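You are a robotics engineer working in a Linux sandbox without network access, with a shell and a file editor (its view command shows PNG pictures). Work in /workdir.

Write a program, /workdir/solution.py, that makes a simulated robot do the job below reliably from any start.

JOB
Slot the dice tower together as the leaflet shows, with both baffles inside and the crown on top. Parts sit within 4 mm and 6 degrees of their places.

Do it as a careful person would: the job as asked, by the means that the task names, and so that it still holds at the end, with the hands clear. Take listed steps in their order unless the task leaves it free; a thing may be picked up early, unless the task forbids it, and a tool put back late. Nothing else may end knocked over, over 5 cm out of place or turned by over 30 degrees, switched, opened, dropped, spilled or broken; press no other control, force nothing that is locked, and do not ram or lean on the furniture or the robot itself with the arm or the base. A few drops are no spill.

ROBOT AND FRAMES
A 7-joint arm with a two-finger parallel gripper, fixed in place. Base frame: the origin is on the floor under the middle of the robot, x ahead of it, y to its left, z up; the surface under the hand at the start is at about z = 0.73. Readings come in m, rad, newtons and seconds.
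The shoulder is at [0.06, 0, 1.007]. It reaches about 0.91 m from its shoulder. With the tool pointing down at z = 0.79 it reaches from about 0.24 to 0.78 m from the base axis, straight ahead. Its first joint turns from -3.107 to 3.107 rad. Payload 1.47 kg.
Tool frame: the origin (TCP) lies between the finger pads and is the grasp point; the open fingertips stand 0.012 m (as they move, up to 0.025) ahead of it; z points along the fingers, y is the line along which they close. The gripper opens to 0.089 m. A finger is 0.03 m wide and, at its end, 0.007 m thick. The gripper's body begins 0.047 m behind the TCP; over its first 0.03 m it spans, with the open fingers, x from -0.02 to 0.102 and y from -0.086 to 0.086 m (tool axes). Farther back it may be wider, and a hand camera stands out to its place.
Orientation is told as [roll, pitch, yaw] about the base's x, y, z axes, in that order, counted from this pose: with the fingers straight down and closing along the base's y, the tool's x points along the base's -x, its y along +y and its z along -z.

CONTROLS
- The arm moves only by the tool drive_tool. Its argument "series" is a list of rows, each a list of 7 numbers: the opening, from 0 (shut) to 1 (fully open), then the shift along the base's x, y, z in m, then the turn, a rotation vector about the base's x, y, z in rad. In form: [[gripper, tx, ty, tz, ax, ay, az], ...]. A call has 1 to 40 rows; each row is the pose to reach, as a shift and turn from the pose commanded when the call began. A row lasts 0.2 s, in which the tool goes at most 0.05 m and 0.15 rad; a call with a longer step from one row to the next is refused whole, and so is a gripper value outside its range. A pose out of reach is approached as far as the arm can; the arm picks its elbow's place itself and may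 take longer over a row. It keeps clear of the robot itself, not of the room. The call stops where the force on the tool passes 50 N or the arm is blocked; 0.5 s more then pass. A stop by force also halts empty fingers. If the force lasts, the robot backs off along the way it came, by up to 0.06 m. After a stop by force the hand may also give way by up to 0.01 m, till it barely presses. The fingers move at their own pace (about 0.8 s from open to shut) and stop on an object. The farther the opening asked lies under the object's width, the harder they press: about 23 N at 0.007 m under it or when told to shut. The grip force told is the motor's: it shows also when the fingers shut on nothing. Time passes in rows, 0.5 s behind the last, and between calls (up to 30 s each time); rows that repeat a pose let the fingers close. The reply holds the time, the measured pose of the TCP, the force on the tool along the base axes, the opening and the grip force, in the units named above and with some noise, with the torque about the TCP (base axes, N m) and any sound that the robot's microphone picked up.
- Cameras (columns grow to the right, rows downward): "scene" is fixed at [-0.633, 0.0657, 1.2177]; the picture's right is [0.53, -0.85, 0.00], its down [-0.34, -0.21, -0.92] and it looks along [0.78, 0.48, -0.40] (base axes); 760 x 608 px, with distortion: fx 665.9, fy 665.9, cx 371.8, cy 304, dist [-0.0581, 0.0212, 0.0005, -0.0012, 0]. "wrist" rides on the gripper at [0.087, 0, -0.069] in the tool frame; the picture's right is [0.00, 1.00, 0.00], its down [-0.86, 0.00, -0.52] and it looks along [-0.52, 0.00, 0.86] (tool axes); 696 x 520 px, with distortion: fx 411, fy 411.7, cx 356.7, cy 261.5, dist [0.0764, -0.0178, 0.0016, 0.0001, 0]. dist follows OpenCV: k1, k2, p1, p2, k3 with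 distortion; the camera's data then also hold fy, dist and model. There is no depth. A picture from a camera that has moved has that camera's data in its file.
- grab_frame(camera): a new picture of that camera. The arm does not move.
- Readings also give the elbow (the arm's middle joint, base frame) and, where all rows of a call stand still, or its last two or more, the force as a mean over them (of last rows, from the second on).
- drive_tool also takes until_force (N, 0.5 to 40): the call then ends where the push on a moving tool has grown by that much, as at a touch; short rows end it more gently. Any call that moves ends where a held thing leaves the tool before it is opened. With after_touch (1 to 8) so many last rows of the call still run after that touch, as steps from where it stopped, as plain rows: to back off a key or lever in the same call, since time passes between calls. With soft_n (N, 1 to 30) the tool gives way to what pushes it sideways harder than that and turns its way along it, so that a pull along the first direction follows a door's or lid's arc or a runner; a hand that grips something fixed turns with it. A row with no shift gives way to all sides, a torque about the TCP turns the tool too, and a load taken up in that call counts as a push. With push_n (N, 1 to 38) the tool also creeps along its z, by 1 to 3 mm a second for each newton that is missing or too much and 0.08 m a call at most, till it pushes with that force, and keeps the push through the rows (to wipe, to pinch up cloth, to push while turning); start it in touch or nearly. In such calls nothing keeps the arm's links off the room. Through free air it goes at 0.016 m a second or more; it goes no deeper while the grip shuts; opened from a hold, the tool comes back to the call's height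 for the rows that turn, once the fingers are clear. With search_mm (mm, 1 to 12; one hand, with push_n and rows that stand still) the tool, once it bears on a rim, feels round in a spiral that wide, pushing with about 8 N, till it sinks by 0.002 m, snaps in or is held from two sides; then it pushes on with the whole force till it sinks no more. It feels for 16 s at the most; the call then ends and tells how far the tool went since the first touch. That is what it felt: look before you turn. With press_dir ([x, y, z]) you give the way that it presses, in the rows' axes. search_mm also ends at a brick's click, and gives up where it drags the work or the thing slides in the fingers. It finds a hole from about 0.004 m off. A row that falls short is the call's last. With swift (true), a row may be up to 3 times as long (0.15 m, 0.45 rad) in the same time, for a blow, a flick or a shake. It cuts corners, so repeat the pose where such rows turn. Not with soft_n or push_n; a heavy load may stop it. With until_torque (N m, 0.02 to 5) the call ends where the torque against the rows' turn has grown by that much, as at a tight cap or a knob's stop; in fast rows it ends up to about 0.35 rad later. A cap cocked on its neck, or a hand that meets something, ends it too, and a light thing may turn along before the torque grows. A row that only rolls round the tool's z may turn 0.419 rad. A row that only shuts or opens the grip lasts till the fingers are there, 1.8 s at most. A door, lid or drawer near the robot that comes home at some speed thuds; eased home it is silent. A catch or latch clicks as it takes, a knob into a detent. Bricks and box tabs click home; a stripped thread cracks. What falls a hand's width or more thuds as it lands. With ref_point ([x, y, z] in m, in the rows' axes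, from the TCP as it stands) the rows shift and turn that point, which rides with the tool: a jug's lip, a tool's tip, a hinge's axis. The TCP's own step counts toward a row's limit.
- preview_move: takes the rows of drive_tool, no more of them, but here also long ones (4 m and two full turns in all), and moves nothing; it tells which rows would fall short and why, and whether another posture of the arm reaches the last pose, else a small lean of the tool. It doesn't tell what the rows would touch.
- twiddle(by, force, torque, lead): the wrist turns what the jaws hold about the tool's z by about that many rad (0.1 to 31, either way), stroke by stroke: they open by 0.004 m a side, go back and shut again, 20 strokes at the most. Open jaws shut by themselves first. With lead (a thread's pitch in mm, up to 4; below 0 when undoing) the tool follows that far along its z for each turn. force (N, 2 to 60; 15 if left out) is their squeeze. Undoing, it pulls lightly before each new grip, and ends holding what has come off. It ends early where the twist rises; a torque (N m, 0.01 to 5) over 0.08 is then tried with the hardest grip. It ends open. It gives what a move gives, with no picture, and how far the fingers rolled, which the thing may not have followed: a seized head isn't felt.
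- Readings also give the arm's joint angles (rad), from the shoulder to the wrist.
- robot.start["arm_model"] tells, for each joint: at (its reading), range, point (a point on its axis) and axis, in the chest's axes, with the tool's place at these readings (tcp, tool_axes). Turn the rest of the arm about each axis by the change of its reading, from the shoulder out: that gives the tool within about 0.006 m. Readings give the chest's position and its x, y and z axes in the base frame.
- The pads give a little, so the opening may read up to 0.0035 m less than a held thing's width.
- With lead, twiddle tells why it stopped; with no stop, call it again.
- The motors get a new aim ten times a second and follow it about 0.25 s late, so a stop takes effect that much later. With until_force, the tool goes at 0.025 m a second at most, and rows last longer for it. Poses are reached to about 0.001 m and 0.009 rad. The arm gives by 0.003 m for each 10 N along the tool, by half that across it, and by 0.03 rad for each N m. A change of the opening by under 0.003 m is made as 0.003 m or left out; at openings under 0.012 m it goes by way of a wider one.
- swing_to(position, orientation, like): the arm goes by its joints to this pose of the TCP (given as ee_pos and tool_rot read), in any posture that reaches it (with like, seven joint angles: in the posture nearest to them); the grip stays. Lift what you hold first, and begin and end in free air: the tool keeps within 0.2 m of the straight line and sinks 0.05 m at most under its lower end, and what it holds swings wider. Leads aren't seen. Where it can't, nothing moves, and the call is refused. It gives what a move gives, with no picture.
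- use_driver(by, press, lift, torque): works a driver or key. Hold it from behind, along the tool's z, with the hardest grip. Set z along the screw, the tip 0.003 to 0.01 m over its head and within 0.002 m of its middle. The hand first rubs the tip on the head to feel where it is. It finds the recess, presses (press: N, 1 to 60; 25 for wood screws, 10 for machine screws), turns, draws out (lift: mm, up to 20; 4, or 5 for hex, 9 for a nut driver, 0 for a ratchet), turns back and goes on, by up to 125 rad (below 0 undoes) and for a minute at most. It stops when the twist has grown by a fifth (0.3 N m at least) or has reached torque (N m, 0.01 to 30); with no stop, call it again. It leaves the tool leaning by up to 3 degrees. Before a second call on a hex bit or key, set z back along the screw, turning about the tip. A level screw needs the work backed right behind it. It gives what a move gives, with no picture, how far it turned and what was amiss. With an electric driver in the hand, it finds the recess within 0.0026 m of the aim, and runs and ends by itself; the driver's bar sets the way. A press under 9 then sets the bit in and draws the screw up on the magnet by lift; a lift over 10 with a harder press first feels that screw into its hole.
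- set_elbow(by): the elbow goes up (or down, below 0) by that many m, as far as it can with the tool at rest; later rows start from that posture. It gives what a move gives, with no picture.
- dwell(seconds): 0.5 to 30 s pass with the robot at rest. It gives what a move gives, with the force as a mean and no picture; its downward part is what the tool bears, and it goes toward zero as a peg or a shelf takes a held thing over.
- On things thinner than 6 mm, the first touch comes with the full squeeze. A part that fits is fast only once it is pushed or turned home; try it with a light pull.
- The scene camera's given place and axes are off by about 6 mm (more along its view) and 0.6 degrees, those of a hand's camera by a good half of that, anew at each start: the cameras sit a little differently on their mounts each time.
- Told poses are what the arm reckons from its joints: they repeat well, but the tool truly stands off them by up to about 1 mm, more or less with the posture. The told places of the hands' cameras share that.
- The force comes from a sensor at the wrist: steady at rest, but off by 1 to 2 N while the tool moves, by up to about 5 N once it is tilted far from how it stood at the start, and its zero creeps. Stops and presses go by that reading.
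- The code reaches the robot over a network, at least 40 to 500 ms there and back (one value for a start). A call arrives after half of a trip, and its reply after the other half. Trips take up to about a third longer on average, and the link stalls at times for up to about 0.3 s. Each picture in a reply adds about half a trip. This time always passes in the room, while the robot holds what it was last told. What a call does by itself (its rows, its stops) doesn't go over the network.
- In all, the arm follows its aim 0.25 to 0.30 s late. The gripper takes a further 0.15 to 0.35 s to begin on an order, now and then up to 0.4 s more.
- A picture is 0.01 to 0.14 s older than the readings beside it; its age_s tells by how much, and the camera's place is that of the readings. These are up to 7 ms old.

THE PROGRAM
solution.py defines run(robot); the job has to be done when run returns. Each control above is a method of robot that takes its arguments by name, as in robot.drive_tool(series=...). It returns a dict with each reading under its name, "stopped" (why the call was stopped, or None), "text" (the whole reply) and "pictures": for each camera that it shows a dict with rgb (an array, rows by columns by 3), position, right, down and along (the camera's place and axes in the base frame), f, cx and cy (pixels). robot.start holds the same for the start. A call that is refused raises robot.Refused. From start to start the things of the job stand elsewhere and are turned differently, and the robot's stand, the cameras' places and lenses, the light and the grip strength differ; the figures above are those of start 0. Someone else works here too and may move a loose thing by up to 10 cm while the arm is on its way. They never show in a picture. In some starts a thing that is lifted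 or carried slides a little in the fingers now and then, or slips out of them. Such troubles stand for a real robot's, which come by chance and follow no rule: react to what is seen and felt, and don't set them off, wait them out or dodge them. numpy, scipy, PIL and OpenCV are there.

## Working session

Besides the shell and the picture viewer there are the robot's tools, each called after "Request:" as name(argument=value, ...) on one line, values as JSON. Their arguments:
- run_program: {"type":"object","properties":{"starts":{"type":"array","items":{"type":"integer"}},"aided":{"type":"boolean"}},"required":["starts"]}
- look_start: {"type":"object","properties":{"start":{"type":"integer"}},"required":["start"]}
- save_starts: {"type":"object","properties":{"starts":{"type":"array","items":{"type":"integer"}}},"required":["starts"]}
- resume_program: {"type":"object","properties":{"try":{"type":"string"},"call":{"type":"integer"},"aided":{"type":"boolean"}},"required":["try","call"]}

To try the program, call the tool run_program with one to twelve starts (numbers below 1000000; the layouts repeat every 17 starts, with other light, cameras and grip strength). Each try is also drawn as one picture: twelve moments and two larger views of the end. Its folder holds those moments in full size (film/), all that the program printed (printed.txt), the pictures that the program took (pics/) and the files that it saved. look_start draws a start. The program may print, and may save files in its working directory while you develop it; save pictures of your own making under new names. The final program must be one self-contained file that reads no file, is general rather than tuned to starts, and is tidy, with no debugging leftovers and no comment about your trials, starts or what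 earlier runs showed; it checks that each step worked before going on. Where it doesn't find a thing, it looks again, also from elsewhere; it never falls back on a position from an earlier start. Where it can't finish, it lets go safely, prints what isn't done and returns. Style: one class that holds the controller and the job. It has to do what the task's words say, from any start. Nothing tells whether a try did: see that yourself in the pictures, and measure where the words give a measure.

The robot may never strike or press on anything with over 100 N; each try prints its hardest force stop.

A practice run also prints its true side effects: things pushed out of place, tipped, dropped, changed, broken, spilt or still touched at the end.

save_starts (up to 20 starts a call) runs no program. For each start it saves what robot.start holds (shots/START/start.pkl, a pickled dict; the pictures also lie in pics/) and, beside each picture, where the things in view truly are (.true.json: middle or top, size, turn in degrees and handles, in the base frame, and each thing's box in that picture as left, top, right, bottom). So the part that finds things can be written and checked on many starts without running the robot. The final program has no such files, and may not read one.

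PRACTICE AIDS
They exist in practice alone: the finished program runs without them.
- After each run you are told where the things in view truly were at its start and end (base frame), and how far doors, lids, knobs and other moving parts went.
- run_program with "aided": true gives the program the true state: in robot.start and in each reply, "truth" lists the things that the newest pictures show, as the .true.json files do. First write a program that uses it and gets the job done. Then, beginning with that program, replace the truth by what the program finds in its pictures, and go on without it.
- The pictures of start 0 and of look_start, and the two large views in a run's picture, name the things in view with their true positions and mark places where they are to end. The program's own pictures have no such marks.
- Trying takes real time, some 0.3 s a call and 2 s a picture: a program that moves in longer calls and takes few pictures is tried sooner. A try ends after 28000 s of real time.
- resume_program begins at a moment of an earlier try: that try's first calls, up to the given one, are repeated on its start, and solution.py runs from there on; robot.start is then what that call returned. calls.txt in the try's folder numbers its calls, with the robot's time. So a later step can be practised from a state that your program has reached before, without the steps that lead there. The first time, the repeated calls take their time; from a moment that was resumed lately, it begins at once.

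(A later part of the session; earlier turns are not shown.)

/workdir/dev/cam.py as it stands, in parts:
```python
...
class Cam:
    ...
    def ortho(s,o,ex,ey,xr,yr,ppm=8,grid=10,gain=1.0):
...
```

View /workdir/start0/pics/000_scene.png

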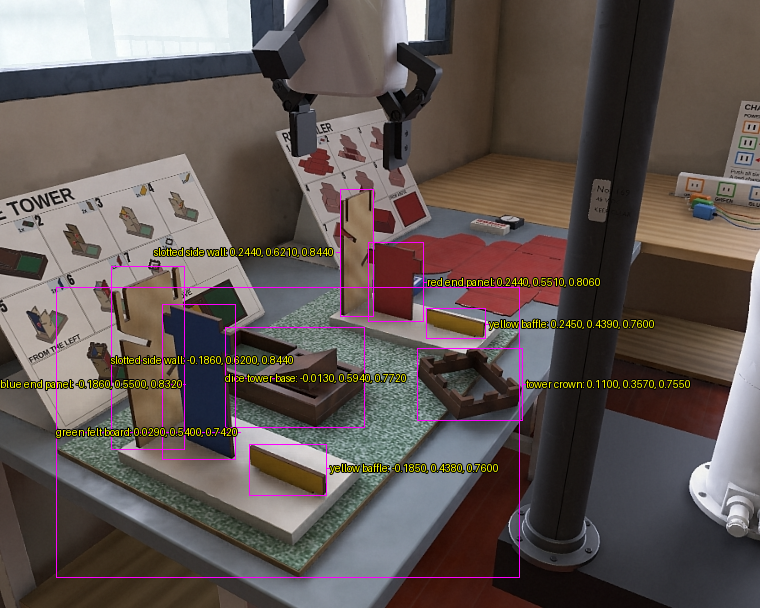

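View /workdir/pics/m_wrist0.png

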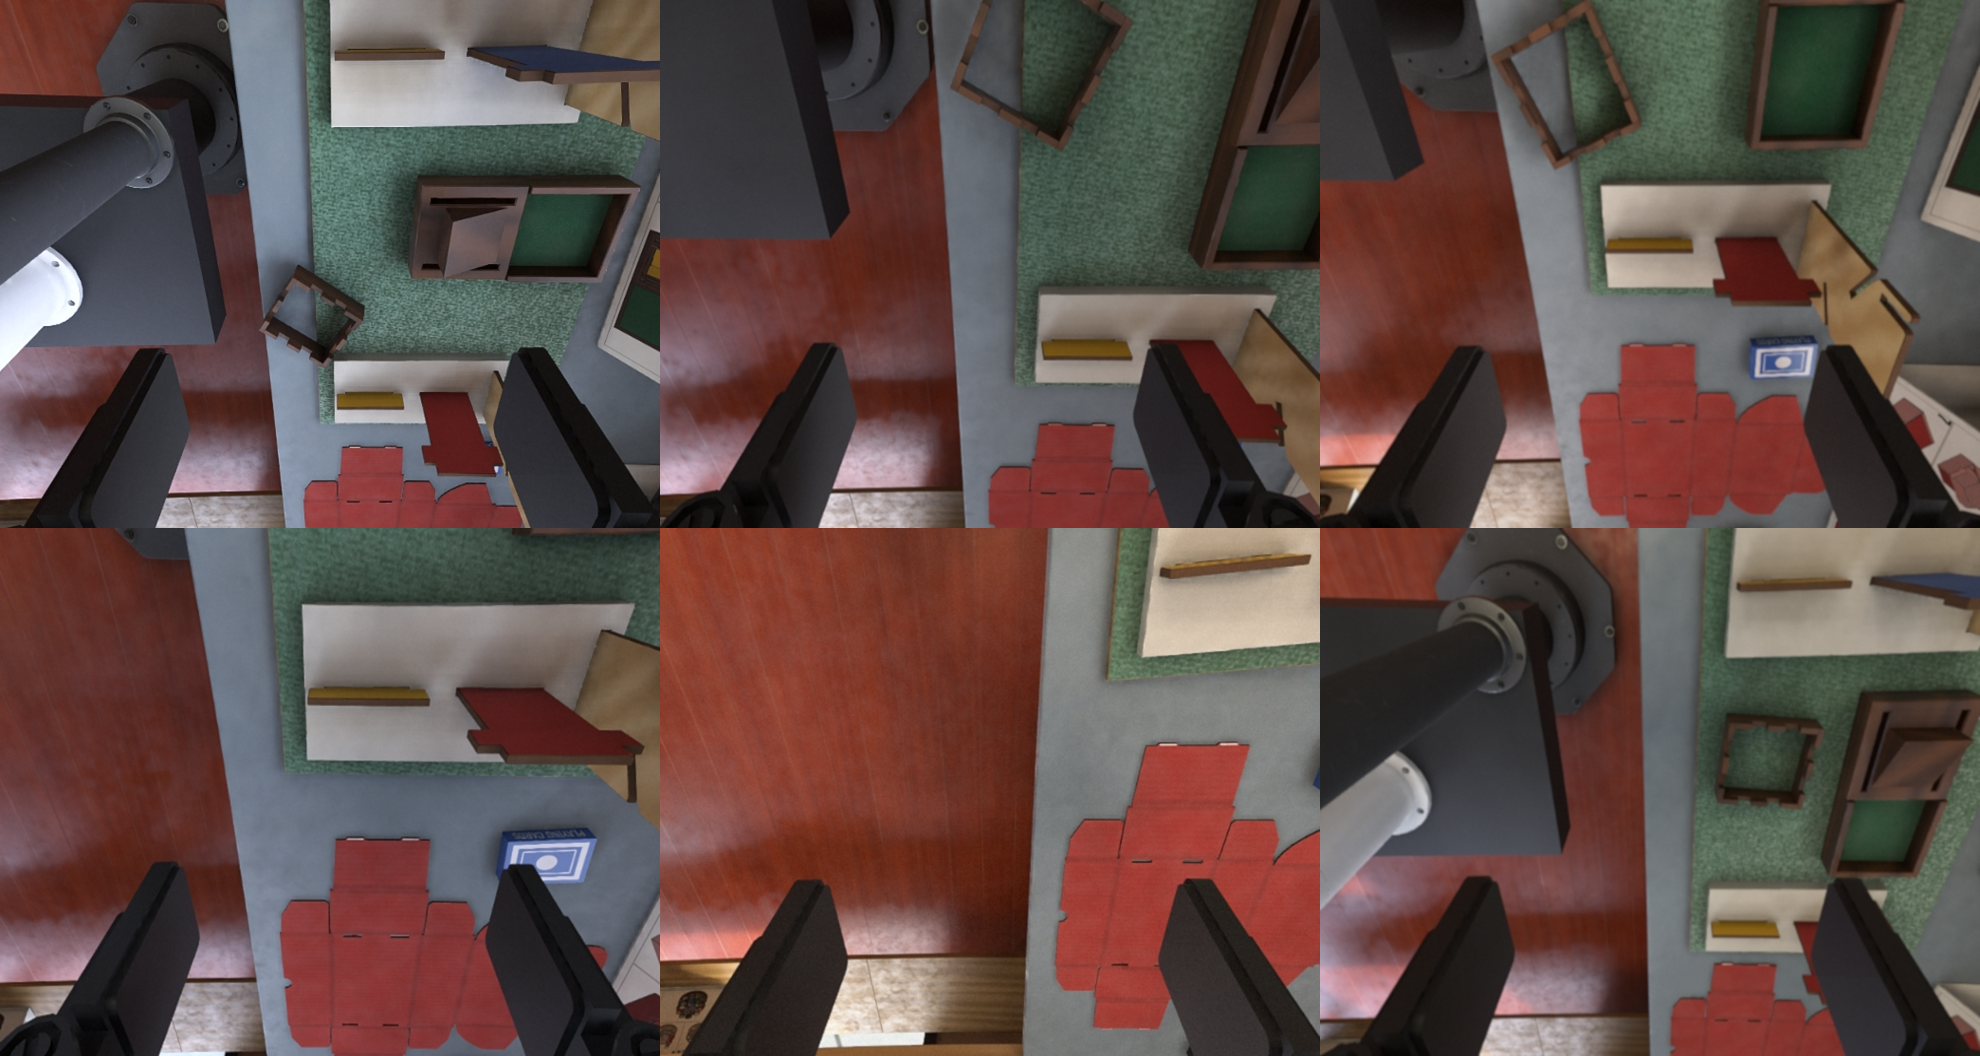

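```bash
cd /workdir; cat dev/s1.py dev/s2.py dev/mont.py; ls shots/0 shots/0/pics; cat shots/0/pics/*wrist.true.json | head -80; ls runs/005_start11 runs/005_start11/pics | head -100; cat runs/005_start11/printed.txt | head -120
```

```text
import sys; sys.path.insert(0,'dev')
from shape import *
d=np.load('runs/003_start7/delta.npy')
C=lambda n:Cam(f'runs/003_start7/pics/{n:03d}_wrist.png',d)
def base(p):
    g=type('P',(),p); E=rect(-g.L,g.xb,-g.W,g.W,g.h)[:1]+rect(-g.L,g.xb,-g.W,g.W,g.h)[2:]+[((g.xb,-g.wi,g.h),(g.xb,g.wi,g.h))]
    E+=rect(-g.L,g.L,-g.W,g.W,0)
    for s in(-1,1):
        E+=rect(g.gx-g.gl,g.gx+g.gl,s*g.gy-g.gw,s*g.gy+g.gw,g.h-g.ch)
        E+=[((g.xb,s*g.W,g.ht),(g.L,s*g.W,g.ht)),((g.xb,s*g.wi,g.ht),(g.xi,s*g.wi,g.ht)),((g.xb,s*g.wi,g.hf),(g.xi,s*g.wi,g.hf)),((g.r0,s*g.rw,g.rh),(g.r1,s*g.rw,g.h))]
        E+=[((-g.L,s*g.W,0),(-g.L,s*g.W,g.h)),((g.L,s*g.W,0),(g.L,s*g.W,g.ht))]
    E+=[((g.L,-g.W,g.ht),(g.L,g.W,g.ht)),((g.xi,-g.wi,g.ht),(g.xi,g.wi,g.ht)),((g.xi,-g.wi,g.hf),(g.xi,g.wi,g.hf)),((g.r0,-g.rw,g.rh),(g.r0,g.rw,g.rh)),((g.r1,-g.rw,g.h),(g.r1,g.rw,g.h))]
    S=[box(-g.L,g.xb,-g.W,g.W,0,g.h-g.ch),box(g.xb,g.L,-g.W,-g.wi,0,g.ht),box(g.xb,g.L,g.wi,g.W,0,g.ht),box(g.xi,g.L,-g.W,g.W,0,g.ht),box(g.xb,g.L,-g.W,g.W,0,g.hf),
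       np.array([[x,s*g.rw,z] for s in(-1,1) for x,z in((g.r0,g.h),(g.r0,g.rh),(g.r1,g.h))])]
    return E,S
p=dict(X=76,Y=615,Z=739,yaw=-.45,L=112,W=56,xb=3,h=32,wi=48,gx=-54,gl=45.5,gy=39,gw=3.4,ch=2,ht=36,xi=104,hf=9,r0=-84,r1=-14,rw=32,rh=66)
p=fit(base,p,['Z'],[C(n) for n in(48,28,33,38,17,23,43,6,10,14)],out='pics/a.png',ranges=(5,4,3,2,1.5,1.5))
import sys; sys.path.insert(0,'dev')
from shape import *
d=np.load('runs/003_start7/delta.npy')
C=lambda n:Cam(f'runs/003_start7/pics/{n:03d}_wrist.png',d)
def crown(p):
    g=type('P',(),p); E=rect(-g.a,g.a,-g.b,g.b,0)+rect(-g.a0,g.a0,-g.b0,g.b0,0); S=[]
    for sw,(a,b,ai,bi,m,e) in enumerate(((g.a,g.b,g.ai,g.bi,g.mx,g.ex),(g.b,g.a,g.bi,g.ai,g.my,g.ey))):
        for s in(-1,1):
            f=lambda u,v,z:((u,s*v,z) if sw==0 else (s*v,u,z))
            S.append(np.array([f(u,v,z) for u in(-a,a) for v in(bi,b) for z in(0,g.h1)]))
            for u0,u1 in((-a,-e),(-m,m),(e,a)):
                S.append(np.array([f(u,v,z) for u in(u0,u1) for v in(bi,b) for z in(0,g.h)]))
                E+=[(f(u0,b,g.h),f(u1,b,g.h)),(f(max(u0,-ai),bi,g.h),f(min(u1,ai),bi,g.h))]
            for u0,u1 in((-e,-m),(m,e)):
                for v in(b,bi): E+=[(f(u0,v,g.h1),f(u1,v,g.h1)),(f(u0,v,g.h1),f(u0,v,g.h)),(f(u1,v,g.h1),f(u1,v,g.h))]
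                for u in(u0,u1): E+=[(f(u,b,g.h),f(u,bi,g.h))]
            E+=[(f(s*a*(1 if sw else -1),b,0),f(s*a*(1 if sw else -1),b,g.h))]
    return E,S
p=dict(X=121,Y=473,Z=739,yaw=-42,a=52,b=49,ai=46,bi=43,a0=46,b0=43,mx=10.5,ex=31,my=10,ey=29.5,h=32,h1=24)
p=fit(crown,p,['Z'],[C(n) for n in(53,58,64,48,6,10,14,28)],out='pics/a.png',ranges=(5,4,3,2,1.5,1.5))
def plate(O):
    E=[]
    for y in(-3,3): E+=loop([(x,y,z) for x,z in O])
    E+=[((x,-3,z),(x,3,z)) for x,z in O]
    return E
def panel(p):
    g=type('P',(),p)
    H=[(g.w,g.z0),(g.w,g.e0),(g.we,g.e0),(g.we,g.e1),(g.w2,g.e1),(g.w2,g.h)]
    E=plate(H+[(-x,z) for x,z in H[::-1]])
    return E,[box(-g.w,g.w,-3,3,0,g.h),box(-g.we,g.we,-3,3,g.e0,g.e1),box(-100,100,-50,50,0,g.z0-.1)]
p=dict(X=291,Y=568,Z=739,yaw=89.5,w=35,w2=35,we=49,e0=99,e1=123,h=135,z0=16)
p=fit(panel,p,['Z'],[C(n) for n in(79,69,74,10,6,14,0)],out='pics/b.png',ranges=(5,4,3,2,1.5,1.5))
p=dict(X=-139,Y=572,Z=739,yaw=89.5,w=35,w2=35,we=49,e0=151,e1=175,h=187,z0=16)
p=fit(panel,p,['Z'],[C(n) for n in(10,6,14)],ranges=(5,4,3,2,1.5,1.5))
import sys
from PIL import Image, ImageDraw
def mont(files,out,cols=3,scale=1.0):
    ims=[Image.open(f).convert('RGB') for f in files]
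    w=int(max(i.width for i in ims)*scale); h=int(max(i.height for i in ims)*scale)
    W=Image.new('RGB',(cols*w,((len(ims)+cols-1)//cols)*h))
    for k,(i,f) in enumerate(zip(ims,files)):
        i=i.resize((int(i.width*scale),int(i.height*scale)),Image.LANCZOS)
        ImageDraw.Draw(i).text((4,4),f.split('/')[-1],fill=(255,255,0))
        W.paste(i,((k%cols)*w,(k//cols)*h))
    W.save(out)
if __name__=='__main__':
    mont(sys.argv[4:],sys.argv[1],int(sys.argv[2]),float(sys.argv[3]))
shots/0:
pics
start.pkl

shots/0/pics:
000_scene.json
000_scene.png
000_scene.true.json
000_wrist.json
000_wrist.png
000_wrist.true.json
{"time_s": 0.0, "things": [{"name": "dice tower base", "centre": [-0.013, 0.594, 0.772], "size": [0.224, 0.112, 0.066], "yaw": 89.0, "tilt": 0, "foot_top_z": [0.739, 0.805], "box": [430, 170, 676, 278]}, {"name": "slotted side wall", "centre": [-0.186, 0.62, 0.844], "size": [0.09, 0.006, 0.21], "yaw": 0.0, "tilt": 0, "foot_top_z": [0.739, 0.949], "box": [594, -10, 723, 149]}, {"name": "slotted side wall", "centre": [0.244, 0.621, 0.844], "size": [0.09, 0.006, 0.21], "yaw": 0.0, "tilt": 0, "foot_top_z": [0.739, 0.949], "box": [509, 365, 563, 530]}, {"name": "yellow baffle", "centre": [-0.185, 0.438, 0.76], "size": [0.006, 0.098, 0.042], "yaw": 0.0, "tilt": 0, "foot_top_z": [0.739, 0.781], "box": [353, 48, 469, 60]}, {"name": "yellow baffle", "centre": [0.245, 0.439, 0.76], "size": [0.006, 0.098, 0.042], "yaw": 0.0, "tilt": 0, "foot_top_z": [0.739, 0.781], "box": [355, 385, 426, 404]}, {"name": "blue end panel", "centre": [-0.186, 0.55, 0.832], "size": [0.006, 0.098, 0.187], "yaw": 0.0, "tilt": 0, "foot_top_z": [0.739, 0.926], "box": [491, 40, 721, 86]}, {"name": "red end panel", "centre": [0.244, 0.551, 0.806], "size": [0.006, 0.098, 0.135], "yaw": 0.0,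 "tilt": 0, "foot_top_z": [0.739, 0.874], "box": [442, 386, 531, 471]}, {"name": "tower crown", "centre": [0.11, 0.357, 0.755], "size": [0.104, 0.098, 0.032], "yaw": -122.0, "tilt": 7, "foot_top_z": [0.73, 0.78], "box": [273, 260, 385, 363]}, {"name": "green felt board", "centre": [0.029, 0.54, 0.742], "size": [0.6, 0.36, 0.025], "yaw": 0.0, "tilt": 0, "foot_top_z": [0.73, 0.755], "box": [319, -9, 686, 424]}]}runs/005_start11:
calls.txt
delta.npy
film
film.png
log.pkl
pics
printed.txt
solution.py

runs/005_start11/pics:
000_scene.json
000_scene.png
000_wrist.json
000_wrist.png
004_wrist.json
004_wrist.png
008_wrist.json
008_wrist.png
012_wrist.json
012_wrist.png
014_wrist.json
014_wrist.png
017_wrist.json
017_wrist.png
021_wrist.json
021_wrist.png
023_wrist.json
023_wrist.png
026_wrist.json
026_wrist.png
028_wrist.json
028_wrist.png
032_scene.json
032_scene.png
033_wrist.json
033_wrist.png
035_scene.json
035_scene.png
038_wrist.json
038_wrist.png
046_wrist.json
046_wrist.png
048_wrist.json
048_wrist.png
051_wrist.json
051_wrist.png
053_wrist.json
053_wrist.png
057_scene.json
057_scene.png
058_wrist.json
058_wrist.png
060_scene.json
060_scene.png
062_scene.json
062_scene.png
066_wrist.json
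066_wrist.png
075_wrist.json
075_wrist.png
077_wrist.json
077_wrist.png
079_wrist.json
079_wrist.png
082_wrist.json
082_wrist.png
088_scene.json
088_scene.png
089_wrist.json
089_wrist.png
091_scene.json
091_scene.png
096_wrist.json
096_wrist.png
097_scene.json
097_scene.png
099_wrist.json
099_wrist.png
103_wrist.json
103_wrist.png
104_scene.json
104_scene.png
109_wrist.json
109_wrist.png
113_wrist.json
113_wrist.png
118_wrist.json
118_wrist.png
go [0.188 0.476 1.05 ] [0. 0. 0.] err [-0.1 -0.4 -0.9] [0. 0. 0.] [1.3, 0.0, 0.0, 1.8, 0.0, 1.3, -1.8] [0.4, 0.1, -0.3] 0.0888 0.0
go [0.08  0.479 1.136] [ 0. 20.  0.] err [-0.1  0.  -1. ] [-0.1 -0.2 -0.1] [1.3, 0.1, 0.1, 1.5, 0.3, 1.6, -1.8] [0.5, 0.9, -0.1] 0.0888 0.1
go [0.08  0.479 1.136] [ 0. 20.  0.] err [-0.1  0.   0.1] [ 0.2 -0.   0.1] [1.3, 0.1, 0.1, 1.5, 0.3, 1.6, -1.8] [0.4, 0.4, 0.1] 0.0888 0.1
go [0.118 0.517 1.136] [-90.  20.   0.] err [0.  0.7 0.1] [ 0.1  0.2 -0. ] [1.2, -0.1, 0.2, 1.8, 0.1, 1.1, -0.2] [-0.3, 0.0, -0.2] 0.0888 0.1
go [0.118 0.517 1.136] [-90.  20.   0.] err [0.1 0.3 0.1] [0.1 0.2 0.2] [1.2, -0.1, 0.2, 1.8, 0.1, 1.1, -0.2] [-0.2, 0.2, 0.3] 0.0888 0.0
go [0.156 0.479 1.136] [-180.   20.    0.] err [-0.3  0.3 -0.7] [-0.1 -0.2 -0.2] [1.1, 0.0, 0.4, 1.6, -0.4, 1.5, 1.6] [-0.4, -0.3, -0.5] 0.0888 0.1
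go [0.156 0.479 1.136] [-180.   20.    0.] err [-0.3  0.3 -0. ] [-0.1 -0.3 -0. ] [1.1, 0.0, 0.4, 1.6, -0.4, 1.5, 1.6] [-0.3, -0.2, -0.8] 0.0888 0.2
go [0.184 0.545 0.971] [-135.    0.    0.] err [-0.  -0.4 -0.5] [-0.   0.2  0.3] [1.1, 0.3, 0.3, 1.7, -0.1, 1.2, 0.6] [0.1, 0.5, -0.1] 0.0888 0.1
go [0.024 0.573 0.951] [-45. -10.   0.] err [-0.3 -0.  -0.1] [-0.1 -0.1  0.1] [1.3, 0.5, 0.6, 1.4, -0.4, 1.4, -0.5] [-0.2, 0.0, -0.6] 0.0888 0.1
go [0.333 0.48  1.05 ] [-272.    0.    0.] err [ 0.6 -0.2  0.2] [0.2 0.2 0.1] [1.0, 0.3, 0.0, 1.5, -0.0, 1.4, 2.7] [0.0, 0.0, -0.3] 0.0267 0.0
go [0.333 0.48  0.914] [-272.    0.    0.] err [ 0.1 -0.1 -0.5] [0.1 0.2 0.2] [1.1, 0.3, -0.0, 1.8, 0.0, 1.0, 2.6] [0.1, -0.4, -0.1] 0.0267 0.1
go [0.333 0.48  0.864] [-272.    0.    0.] err [-0.1 -0.3  0.2] [0.2 0.2 0.2] [1.1, 0.4, -0.0, 1.8, 0.0, 0.9, 2.6] [-0.2, 0.4, -0.1] 0.0264 0.0
go [0.333 0.48  0.864] [-272.    0.    0.] err [-0.  -0.5  0. ] [0.1 0.1 0.2] [1.1, 0.4, -0.0, 1.8, 0.0, 0.9, 2.6] [0.5, 0.2, -0.3] 0.006 19.0
go [0.333 0.48  0.894] [-272.    0.    0.] err [-0.6 -0.1  0.2] [0.1 0.2 0.2] [1.1, 0.3, -0.0, 1.8, 0.0, 1.0, 2.6] [-0.3, 0.1, -0.4] 0.006 18.8
go [0.333 0.48  1.   ] [-272.    0.    0.] err [-0.4  0.1  0.3] [0.1 0.2 0.2] [1.1, 0.3, -0.0, 1.6, 0.0, 1.3, 2.7] [-0.4, 0.3, -0.6] 0.006 19.0
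go [0.47 0.25 1.08] [-225.    0.    0.] err [-0.3 -0.8 -0.4] [-0.1  0.2 -0. ] [0.7, 0.0, -0.2, 1.7, 0.0, 1.4, 1.3] [0.4, -0.1, -0.4] 0.006 19.4
go [0.47 0.25 1.08] [-225.    0.  -25.] err [-0.7  0.   0.4] [-0.1 -0.1 -0. ] [0.8, -0.3, -0.2, 2.2, 0.0, 0.8, 1.3] [-0.8, 0.2, -0.8] 0.006 18.9
go [0.333 0.48  1.   ] [-272.    0.    0.] err [-0.3  0.2 -0.8] [-0.  -0.1  0.3] [0.9, 0.3, 0.2, 1.6, -0.0, 1.3, 2.7] [0.2, 0.3, -0.4] 0.006 19.5
go [0.333 0.48  0.889] [-272.    0.    0.] err [-0.3 -0.4 -0.8] [ 0.1 -0.1  0.3] [0.9, 0.4, 0.2, 1.8, -0.1, 1.0, 2.7] [-0.2, 0.4, -0.2] 0.006 18.8
  stopped: stopped in row 7: the force on the tool changed by as much as was asked; the commanded pose now lies on the row's line, as far along as the tool got
stopped in row 7: the force on the tool changed by as much as was asked; the commanded pose now lies on the row's line, as far along as the tool got
go [0.333 0.48  0.861] [-272.    0.    0.] err [ 0.1 -0.3 11.5] [-0.  -0.1  0.3] [0.9, 0.4, 0.2, 1.8, -0.1, 0.9, 2.7] [0.2, -0.3, 0.7] 0.006 19.2
go [0.333 0.48  0.872] [-272.    0.    0.] err [0.1 0.  0. ] [-0.  -0.1  0.3] [0.9, 0.4, 0.2, 1.8, -0.1, 0.9, 2.7] [0.0, -0.1, 0.0] 0.0267 0.1
go [0.333 0.48  1.05 ] [-272.    0.    0.] err [-0.4 -0.2  0.5] [ 0.1 -0.1  0.3] [0.9, 0.3, 0.2, 1.5, -0.0, 1.4, 2.7] [0.3, 0.2, -0.2] 0.0267 0.0
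go [0.329 0.368 1.05 ] [-272.    0.    0.] err [-0.5 -0.4 -0.4] [ 0.1 -0.1  0.3] [0.8, -0.1, 0.1, 1.9, 0.0, 1.3, 2.5] [0.1, 0.0, 0.4] 0.0267 0.0
go [0.329 0.368 0.834] [-272.    0.    0.] err [-0.6 -0.2 -0.3] [-0.  -0.1  0.3] [0.8, 0.2, 0.1, 2.3, -0.0, 0.7, 2.6] [0.0, 0.0, -0.2] 0.0267 0.2
go [0.329 0.368 0.784] [-272.    0.    0.] err [-0.6  0.  -0.1] [-0.  -0.1  0.3] [0.8, 0.3, 0.1, 2.3, -0.1, 0.6, 2.6] [0.4, 0.5, -0.2] 0.0267 0.1
go [0.329 0.368 0.784] [-272.    0.    0.] err [-0.1  0.1  0.3] [-0.  -0.2  0. ] [0.8, 0.3, 0.1, 2.3, -0.1, 0.6, 2.6] [1.3, 0.5, 0.6] 0.006 19.7
go [0.329 0.368 0.814] [-272.    0.    0.] err [-0.8  0.9 -0.5] [ 0.1 -0.1  0.1] [0.8, 0.2, 0.1, 2.3, -0.0, 0.7, 2.6] [0.2, -0.2, -0.6] 0.006 19.2
go [0.329 0.368 0.95 ] [-272.    0.    0.] err [-0.4 -0.3  0.1] [-0.  -0.1  0. ] [0.8, -0.0, 0.2, 2.1, 0.0, 1.0, 2.6] [0.1, 0.3, -0.2] 0.006 19.3
go [0.55 0.2  1.03] [-225.    0.    0.] err [ 0.2 -0.2 -0.1] [ 0.1 -0.2 -0.1] [0.5, 0.2, -0.1, 1.7, 0.0, 1.3, 1.2] [-0.4, 0.2, -0.3] 0.006 19.1
go [0.55 0.2  1.03] [-225.    0.  -25.] err [-0.6  0.2 -0.4] [-0.1 -0.1 -0. ] [0.4, -0.1, -0.1, 2.1, 0.3, 0.7, 1.0] [-0.5, -0.1, -0.3] 0.006 19.5
go [0.55 0.2  1.03] [-135.    0.    0.] err [ 0.2  0.6 -0.1] [0.2 0.  0.1] [0.4, 0.2, -0.1, 1.6, 0.0, 1.3, -0.4] [-0.1, 0.1, -0.3] 0.006 19.0
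go [0.329 0.368 0.95 ] [-272.    0.    0.] err [-0.9 -0.1 -0.3] [0.  0.2 0.2] [0.7, -0.0, 0.2, 2.1, 0.0, 1.0, 2.5] [-0.1, 0.3, -0.5] 0.006 19.0
go [0.329 0.368 0.809] [-272.    0.    0.] err [-0.9  0.   0.1] [0.  0.1 0.3] [0.8, 0.2, 0.1, 2.3, -0.0, 0.6, 2.6] [0.1, -0.2, 0.1] 0.006 19.0
  stopped: stopped in row 9: the force on the tool changed by as much as was asked; the commanded pose now lies on the row's line, as far along as the tool got
stopped in row 9: the force on the tool changed by as much as was asked; the commanded pose now lies on the row's line, as far along as the tool got
go [0.329 0.368 0.781] [-272.    0.    0.] err [-0.1  0.5  3.2] [0.  0.  0.1] [0.8, 0.3, 0.1, 2.3, -0.0, 0.6, 2.6] [0.3, -0.5, 0.5] 0.006 19.4
go [0.328 0.369 0.784] [-272.    0.    0.] err [0. 0. 0.] [0.  0.  0.1] [0.8, 0.3, 0.1, 2.3, -0.0, 0.6, 2.6] [0.1, -0.4, 0.0] 0.0267 0.1
go [0.329 0.368 1.05 ] [-272.    0.    0.] err [-0.5 -0.1  0.7] [ 0.1 -0.   0.1] [0.8, -0.1, 0.1, 1.9, 0.0, 1.3, 2.5] [0.1, 0.2, 0.0] 0.0267 0.0
clock: 83.2
ee_pos: [0.3281, 0.3679, 1.05]
tool_rot: [0.002, 0.0, 1.531]
ft_force: [0.0, 0.1, -0.1]
wrist_torque: [-0.01, 0.0, 0.0]
width: 0.0267
grasp_force: 0.0
joint angles: [0.813, -0.084, 0.12, 1.894, 0.012, 1.33, 2.541]
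elbow: [0.0741, 0.024, 1.3029]
out of reach, approached as far as the arm can: row 1
chest position: [-0.0001, -0.0001, 1.007]
chest axes: [[1.0, 0.0, 0.0], [0.0, 1.0, 0.0], [0.0, 0.0, 1.0]]
go [0.336 0.55  1.05 ] [-182.    0.    0.] err [-0.1  0.3 -0.2] [ 0.1 -0.2  0.1] [0.9, 0.5, 0.3, 1.1, -0.2, 1.5, 1.2] [0.3, 0.0, -0.3] 0.0267 0.1
go [0.336 0.55  0.989] [-182.    0.    0.] err [-0.4 -0.1 -0.1] [-0.  -0.1  0. ] [0.9, 0.5, 0.3, 1.3, -0.2, 1.3, 1.2] [-0.3, -0.1, -0.4] 0.0267 0.1
go [0.336 0.55  0.939] [-182.    0.    0.] err [ 0.   0.2 -0.5] [-0.  -0.1  0. ] [0.9, 0.5, 0.3, 1.4, -0.2, 1.2, 1.2] [0.0, 0.3, 0.1] 0.0267 0.0
go [0.336 0.55  0.939] [-182.    0.    0.] err [-0.1  0.2 -0.5] [-0.  -0.1  0. ] [0.9, 0.5, 0.3, 1.4, -0.2, 1.2, 1.2] [-0.2, 0.2, -0.1] 0.006 18.5
go [0.336 0.55  0.969] [-182.    0.    0.] err [ 0.  -0.3  0.1] [ 0.1 -0.2  0.1] [0.9, 0.5, 0.3, 1.3, -0.2, 1.3, 1.2] [0.0, 0.2, -0.7] 0.006 19.1
go [0.336 0.55  1.   ] [-182.    0.    0.] err [-0.2  0.6  0.1] [ 0.1 -0.2  0. ] [0.9, 0.5, 0.3, 1.3, -0.2, 1.4, 1.2] [-0.4, 0.0, -0.9] 0.006 19.5
go [0.222 0.575 1.05 ] [-182.    0.    0.] err [-0.1 -0.  -0.6] [-0.  -0.1  0. ] [1.1, 0.5, 0.4, 1.2, -0.2, 1.5, 1.4] [0.0, 0.0, -0.6] 0.006 19.2
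go [0.164 0.377 1.1  ] [-182.    0.    0.] err [-0.1 -0.1  0. ] [0.  0.  0.1] [0.9, -0.3, 0.3, 2.0, 0.1, 1.5, 1.3] [-0.3, 0.6, -1.2] 0.006 19.6
go [0.47 0.25 1.13] [-225.    0.    0.] err [-0.1 -0.6 -0.4] [-0.1  0.2  0.1] [0.6, 0.0, -0.0, 1.5, 0.0, 1.6, 1.3] [0.2, 0.3, -0.3] 0.006 18.9
go [0.47 0.25 1.13] [-225.    0.  -25.] err [-0.3 -0.1  0.3] [-0.   0.   0.1] [0.6, -0.3, -0.1, 2.0, 0.1, 1.0, 1.3] [-0.9, -0.3, -1.1] 0.006 19.1
go [0.166 0.427 1.08 ] [-182.    0.    0.] err [-1.   0.2 -0.7] [0.  0.2 0.2] [0.9, -0.1, 0.4, 1.9, 0.1, 1.4, 1.3] [0.2, 0.3, -0.5] 0.006 19.4
go [0.067 0.575 1.05 ] [-182.    0.    0.] err [-0.6  0.3 -0.6] [0.1 0.2 0.1] [1.2, 0.4, 0.5, 1.4, -0.2, 1.4, 1.7] [0.0, 0.3, -0.7] 0.006 19.4
go [0.067 0.575 0.976] [-182.    0.    0.] err [-0.2  0.2 -0.3] [0.  0.2 0.1] [1.2, 0.4, 0.5, 1.6, -0.2, 1.2, 1.7] [-0.4, 0.1, -0.5] 0.006 18.8
  stopped: stopped in row 14: the force on the tool changed by as much as was asked; the commanded pose now lies on the row's line, as far along as the tool got
stopped in row 14: the force on the tool changed by as much as was asked; the commanded pose now lies on the row's line, as far along as the tool got
go [0.067 0.575 0.943] [-182.    0.    0.] err [ 0.1  1.  11.6] [0.  0.1 0.1] [1.2, 0.4, 0.5, 1.6, -0.2, 1.2, 1.7] [0.1, -0.2, 0.5] 0.006 19.4
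go [0.067 0.576 0.955] [-182.    0.    0.] err [0.  0.  0.1] [0.  0.1 0.1] [1.2, 0.4, 0.5, 1.6, -0.2, 1.2, 1.7] [-0.1, 0.0, 0.3] 0.0267 0.0
go [0.067 0.575 1.05 ] [-182.    0.    0.] err [-0.6 -1.4  0.3] [0.  0.1 0.1] [1.2, 0.4, 0.5, 1.4, -0.2, 1.4, 1.7] [-0.1, -0.2, -0.1] 0.0267 0.1
go [0.067 0.575 1.05 ] [-182.    0.    0.] err [-0.5 -1.4  0. ] [0.  0.1 0.1] [1.2, 0.4, 0.5, 1.4, -0.2, 1.4, 1.7] [0.1, -0.1, -0.1] 0.0885 0.0
go [0.026 0.503 1.05 ] [ 60. -30.   0.] err [-0.1 -0.7  0.5] [-0.  -0.2 -0.2] [0.9, -0.3, 0.8, 2.2, -0.2, 0.8, -2.4] [-0.5, -0.4, -0.3] 0.0885 0.1
go [0.026 0.503 0.96 ] [ 60. -30.   0.] err [-0.7 -1.1  0.2] [-0.  -0.2  0.3] [0.8, -0.2, 0.9, 2.3, -0.4, 0.5, -2.2] [-0.3, -0.5, -0.4] 0.0885 0.1
go [0.026 0.503 1.05 ] [ 60. -30.   0.] err [ 0. -1.  0.] [ 0.  -0.1  0.3] [0.9, -0.3, 0.8, 2.2, -0.2, 0.7, -2.4] [-0.5, 0.0, -0.1] 0.0885 0.1
go [0.002 0.538 1.05 ] [ 30. -25.   0.] err [-0.7 -0.9  0.3] [ 0.1  0.1 -0. ] [0.9, 0.2, 1.1, 1.7, -0.6, 1.3, -1.6] [-0.9, 0.0, -0.5] 0.0885 0.0
go [0.002 0.538 0.967] [ 30. -25.   0.] err [-0.4 -0.3 -0.5] [0.1 0.  0.1] [0.9, 0.3, 1.0, 1.9, -0.7, 1.1, -1.4] [-0.4, -0.2, -0.3] 0.0885 0.0
go [0.002 0.538 1.05 ] [ 30. -25.   0.] err [ 0.3 -0.8  0.4] [0.1 0.1 0. ] [0.9, 0.2, 1.1, 1.7, -0.6, 1.3, -1.6] [0.0, -0.1, -0.2] 0.0885 0.0
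go [0.036 0.49  1.05 ] [ 70. -35.   0.] err [ 0.  -0.9 -0.3] [ 0.4 -0.1  0.3] [1.0, -0.4, 0.6, 2.4, -0.0, 0.5, -2.7] [-0.9, -0.2, 0.3] 0.0885 0.0
go [0.036 0.49  0.922] [ 70. -35.   0.] err [-0.6 -0.6  0.3] [ 0.  -0.1  0.1] [0.7, -0.2, 1.0, 2.5, -0.4, 0.2, -2.3] [-0.7, -0.2, -0.3] 0.0885 0.0
```

```bash
cd /workdir; P=runs/005_start11/pics; python3 dev/mont.py pics/a.png 3 0.9 $P/109_wrist.png $P/113_wrist.png $P/118_wrist.png $P/062_scene.png $P/057_scene.png $P/088_scene.png
```

```text
(no output)
```

View /workdir/pics/a.png

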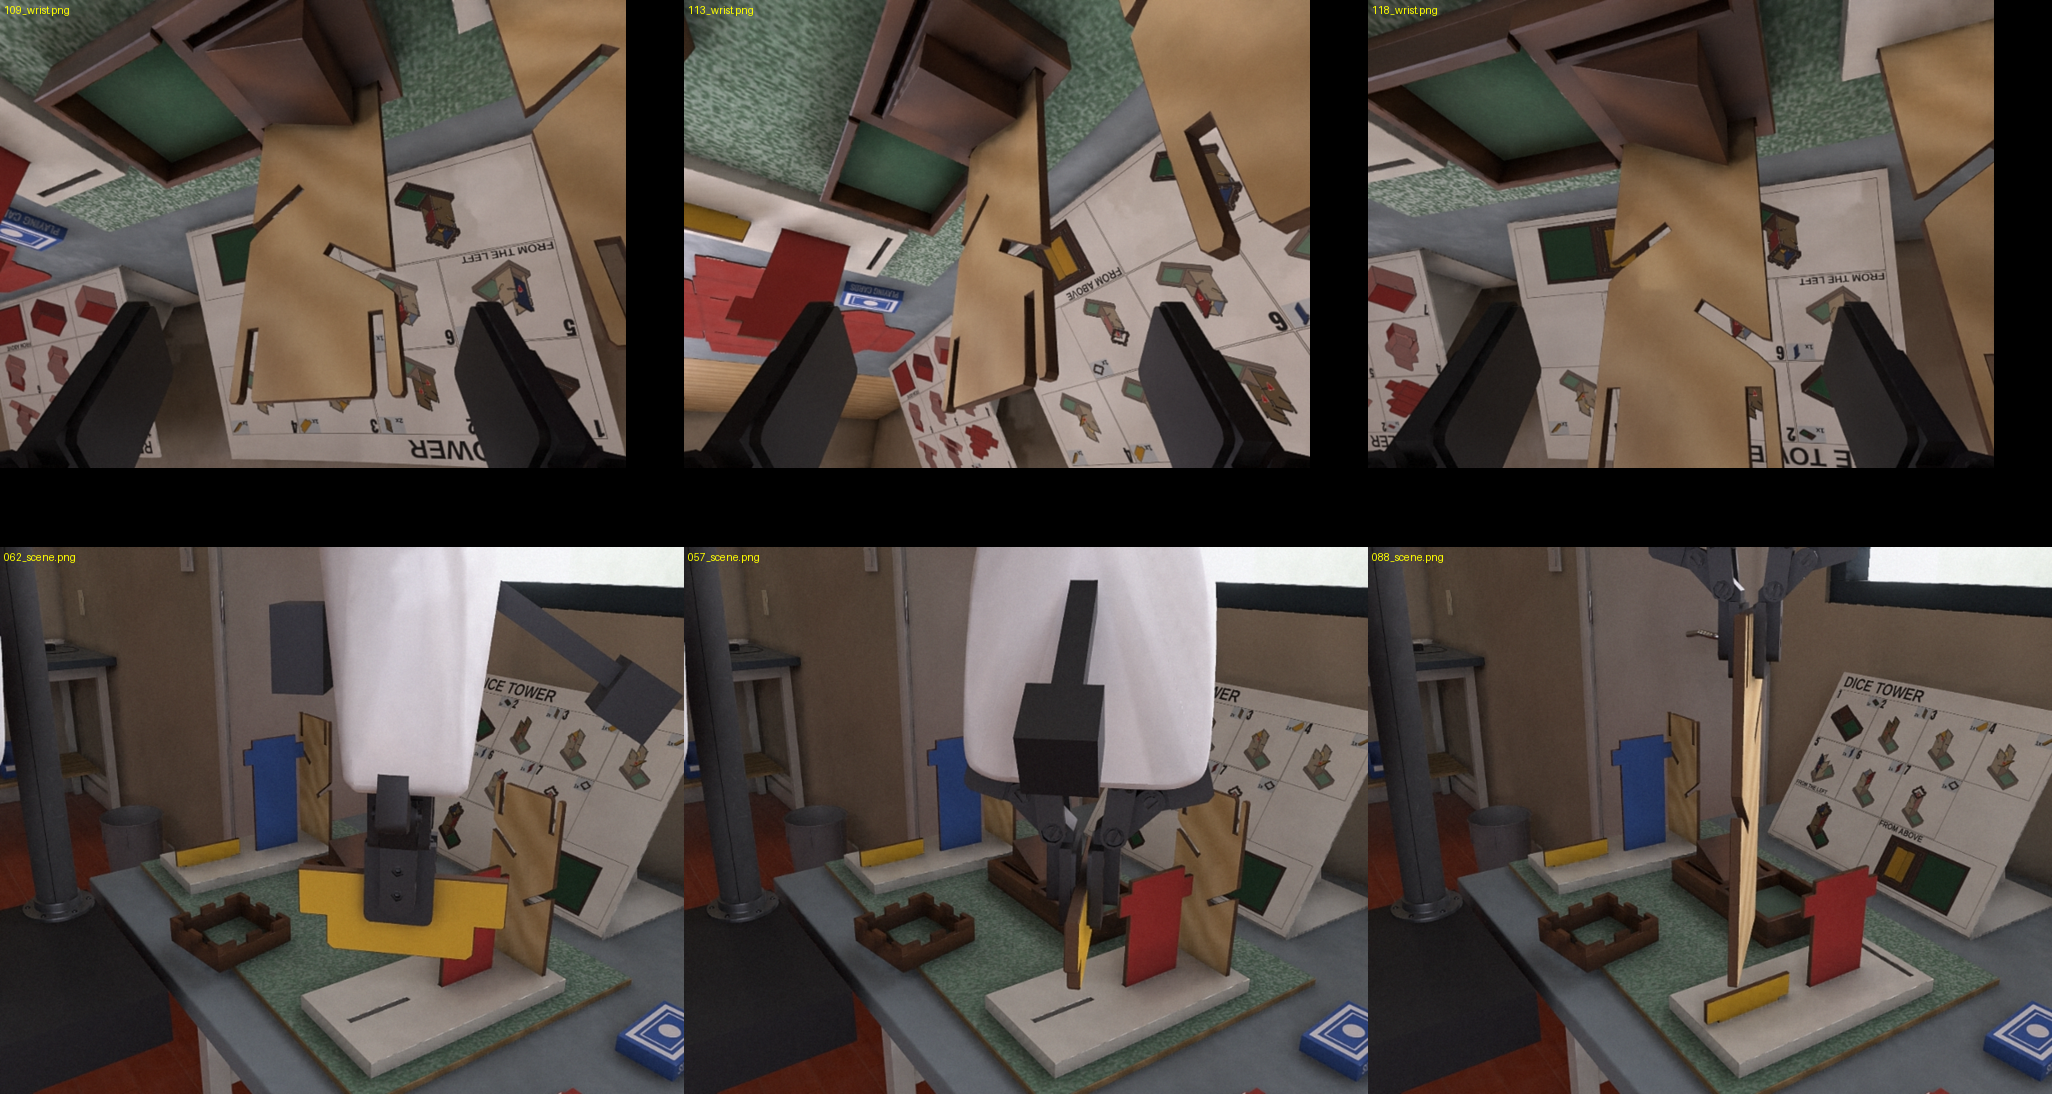

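```bash
cd /workdir; cat > dev/s3.py <<'E'
import sys; sys.path.insert(0,'dev')
from shape import *
d=np.load('runs/005_start11/delta.npy')
C=lambda n:Cam(f'runs/005_start11/pics/{n:03d}_wrist.png',d)
yb=np.radians(-2.4); ex=np.array([np.cos(yb),np.sin(yb),0]); ey=np.array([-np.sin(yb),np.cos(yb),0])
o=np.array([0.118,0.479,0.751])+ex*-0.055+ey*(0.094-0.003)
ims=[C(n).ortho(o,ex,[0,0,1],(-60,60),(60,220),ppm=6) for n in (109,118)]
c=Cam('runs/005_start11/pics/062_scene.png')
import pickle
a=np.radians(-135); R=Rot.from_euler('z',a).as_matrix()@np.diag([-1.,1,-1])
p=np.array([0.55,0.2,1.03]); s=np.sign((c.p-p)@R[:,1])
im=c.ortho(p+s*0.003*R[:,1],R[:,0],[0,0,1],(-70,120),(-60,100),ppm=6)
Image.fromarray(np.hstack(ims)).save('pics/a.png'); Image.fromarray(im).save('pics/b.png')
E
python3 dev/s3.py
```

```text
(no output)
```

View /workdir/pics/a.png

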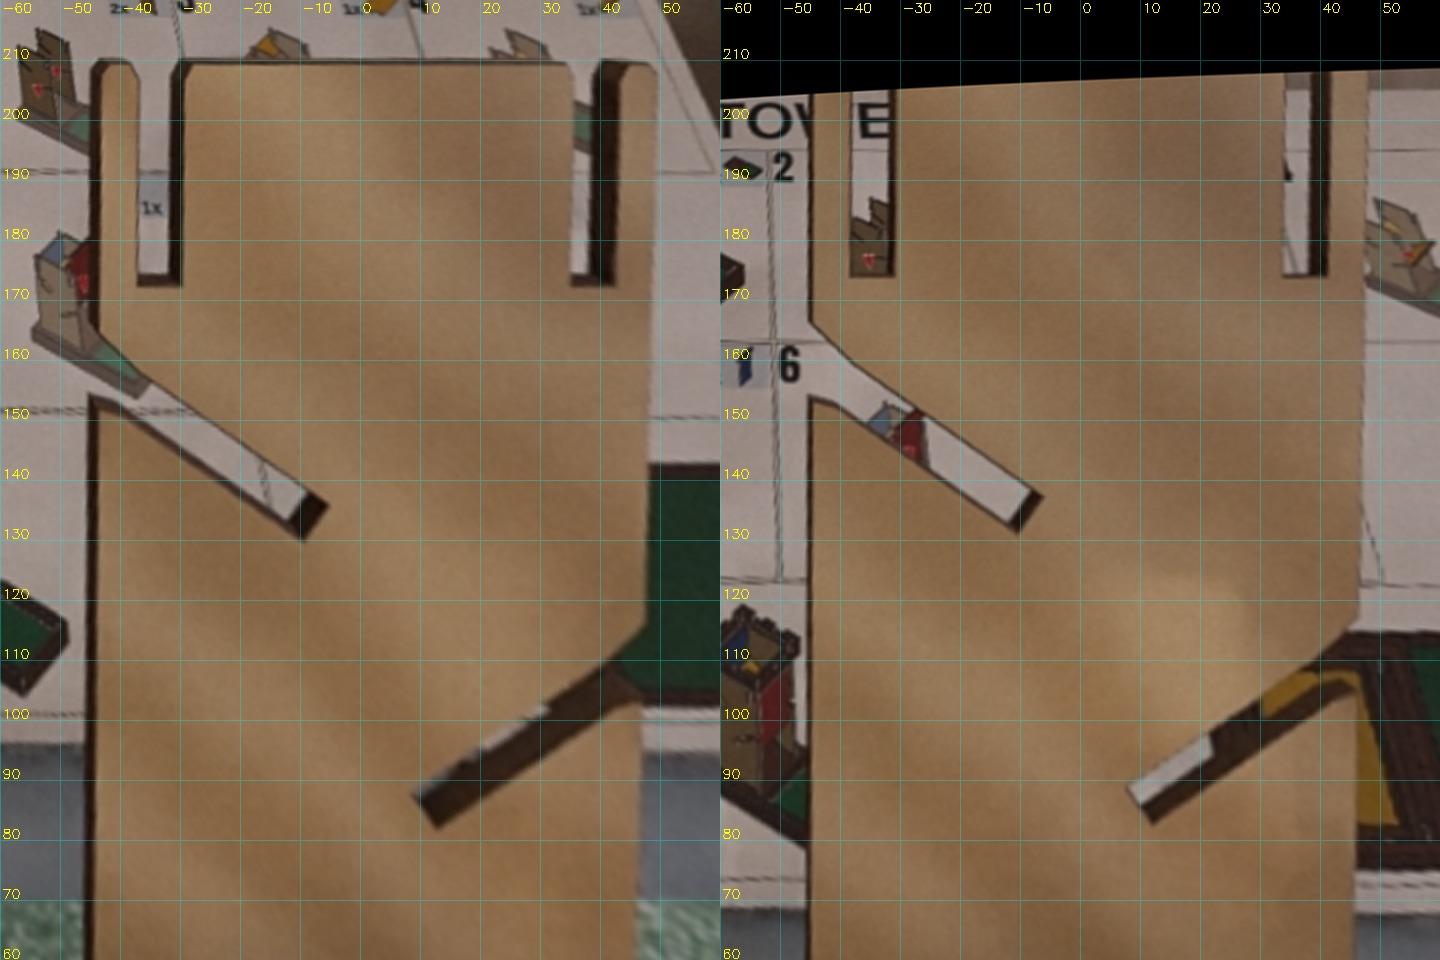

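View /workdir/pics/b.png

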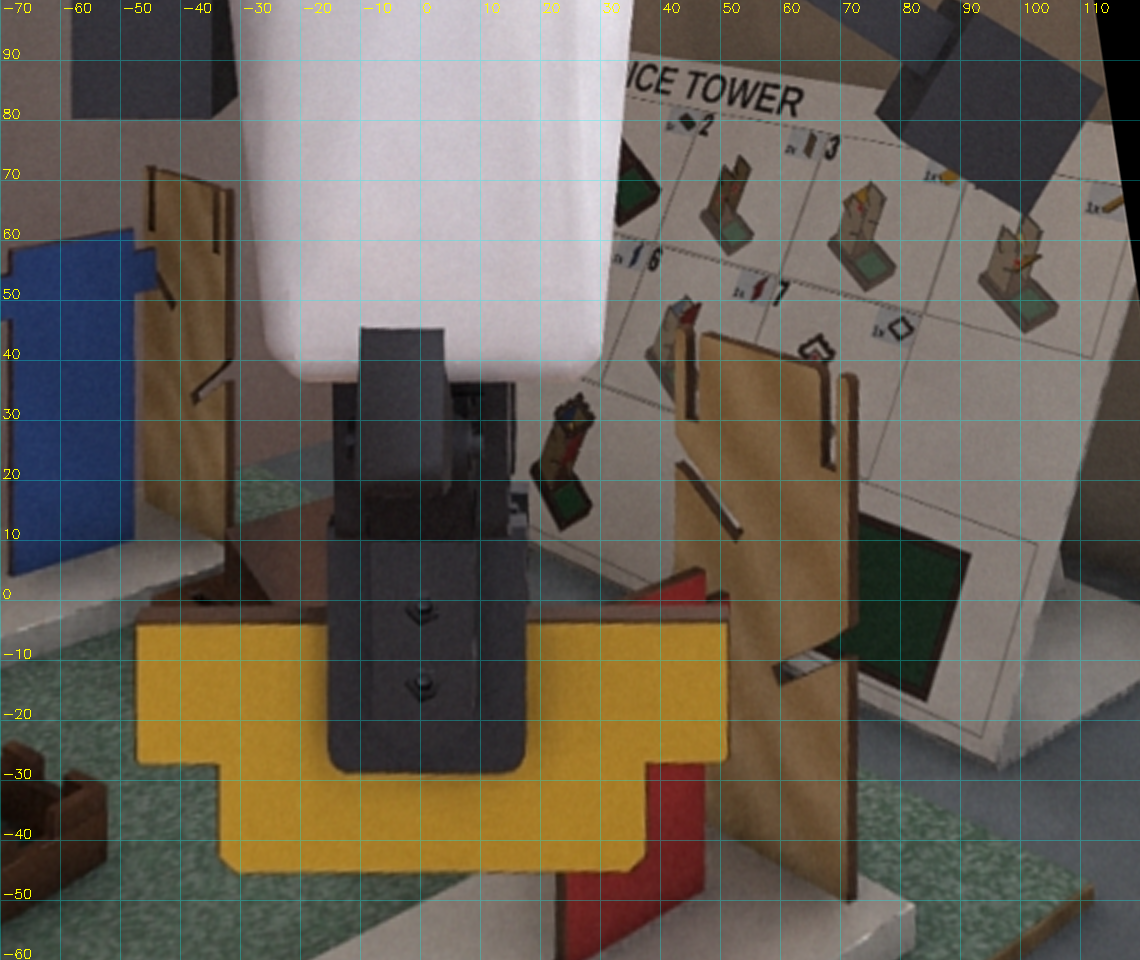

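```bash
cd /workdir; P=runs/005_start11/pics; python3 dev/mont.py pics/a.png 3 0.9 $P/032_scene.png $P/035_scene.png $P/033_wrist.png $P/058_wrist.png $P/089_wrist.png $P/096_wrist.png; python3 - <<'E'
import pickle
s=pickle.load(open('/workdir/shots/0/start.pkl','rb'))
print({k:v for k,v in s.items() if k not in('pictures','text')})
E
```

```text
{'stopped': None, 'clock': 0.0, 'ee_pos': [-0.1339, 0.3918, 1.1061], 'tool_rot': [0.0, 0.0, 0.0], 'ft_force': [0.0, 0.0, 0.0], 'wrist_torque': [0.0, 0.0, 0.0], 'width': 0.0889, 'grasp_force': 0.2, 'joint angles': [2.016, -0.133, 0.014, 1.787, 0.002, 1.487, -1.112], 'elbow': [0.054, 0.0117, 1.3039], 'chest position': [-0.0, -0.0001, 1.007], 'chest axes': [[1.0, -0.0004, 0.0], [0.0004, 1.0, 0.0], [0.0, 0.0, 1.0]], 'arm_model': {'at': [2.01551, -0.13265, 0.01379, 1.78757, 0.00175, 1.48685, -1.11212], 'range': [[-3.05433, 3.05433], [-2.02458, 2.05949], [-3.05433, 3.05433], [-0.05236, 3.15905], [-3.05433, 3.05433], [-1.65806, 3.10669], [-3.05433, 3.05433]], 'point': [[0.06, 0.0, 0.0], [0.06, 0.0, 0.0], [0.0767, -0.035, 0.2904], [0.0536, 0.0117, 0.2974], [-0.1004, 0.3235, 0.3458], [-0.1004, 0.3235, 0.3458], [-0.134, 0.3917, 0.2488]], 'axis': [[0.0, 0.0, 1.0], [-0.9027, -0.4302, 0.0], [0.0569, -0.1193, 0.9912], [-0.8967, -0.4426, -0.0018], [-0.4409, 0.8936, -0.0841], [-0.8968, -0.4424, 0.0], [0.0001, -0.0002, -1.0]], 'slides': [False, False, False, False, False, False, False], 'tcp': [-0.134, 0.3916, 0.099], 'tool_axes': [[-1.0, 0.0004, -0.0001], [0.0004, 1.0, -0.0002], [0.0001, -0.0002, -1.0]]}}
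```

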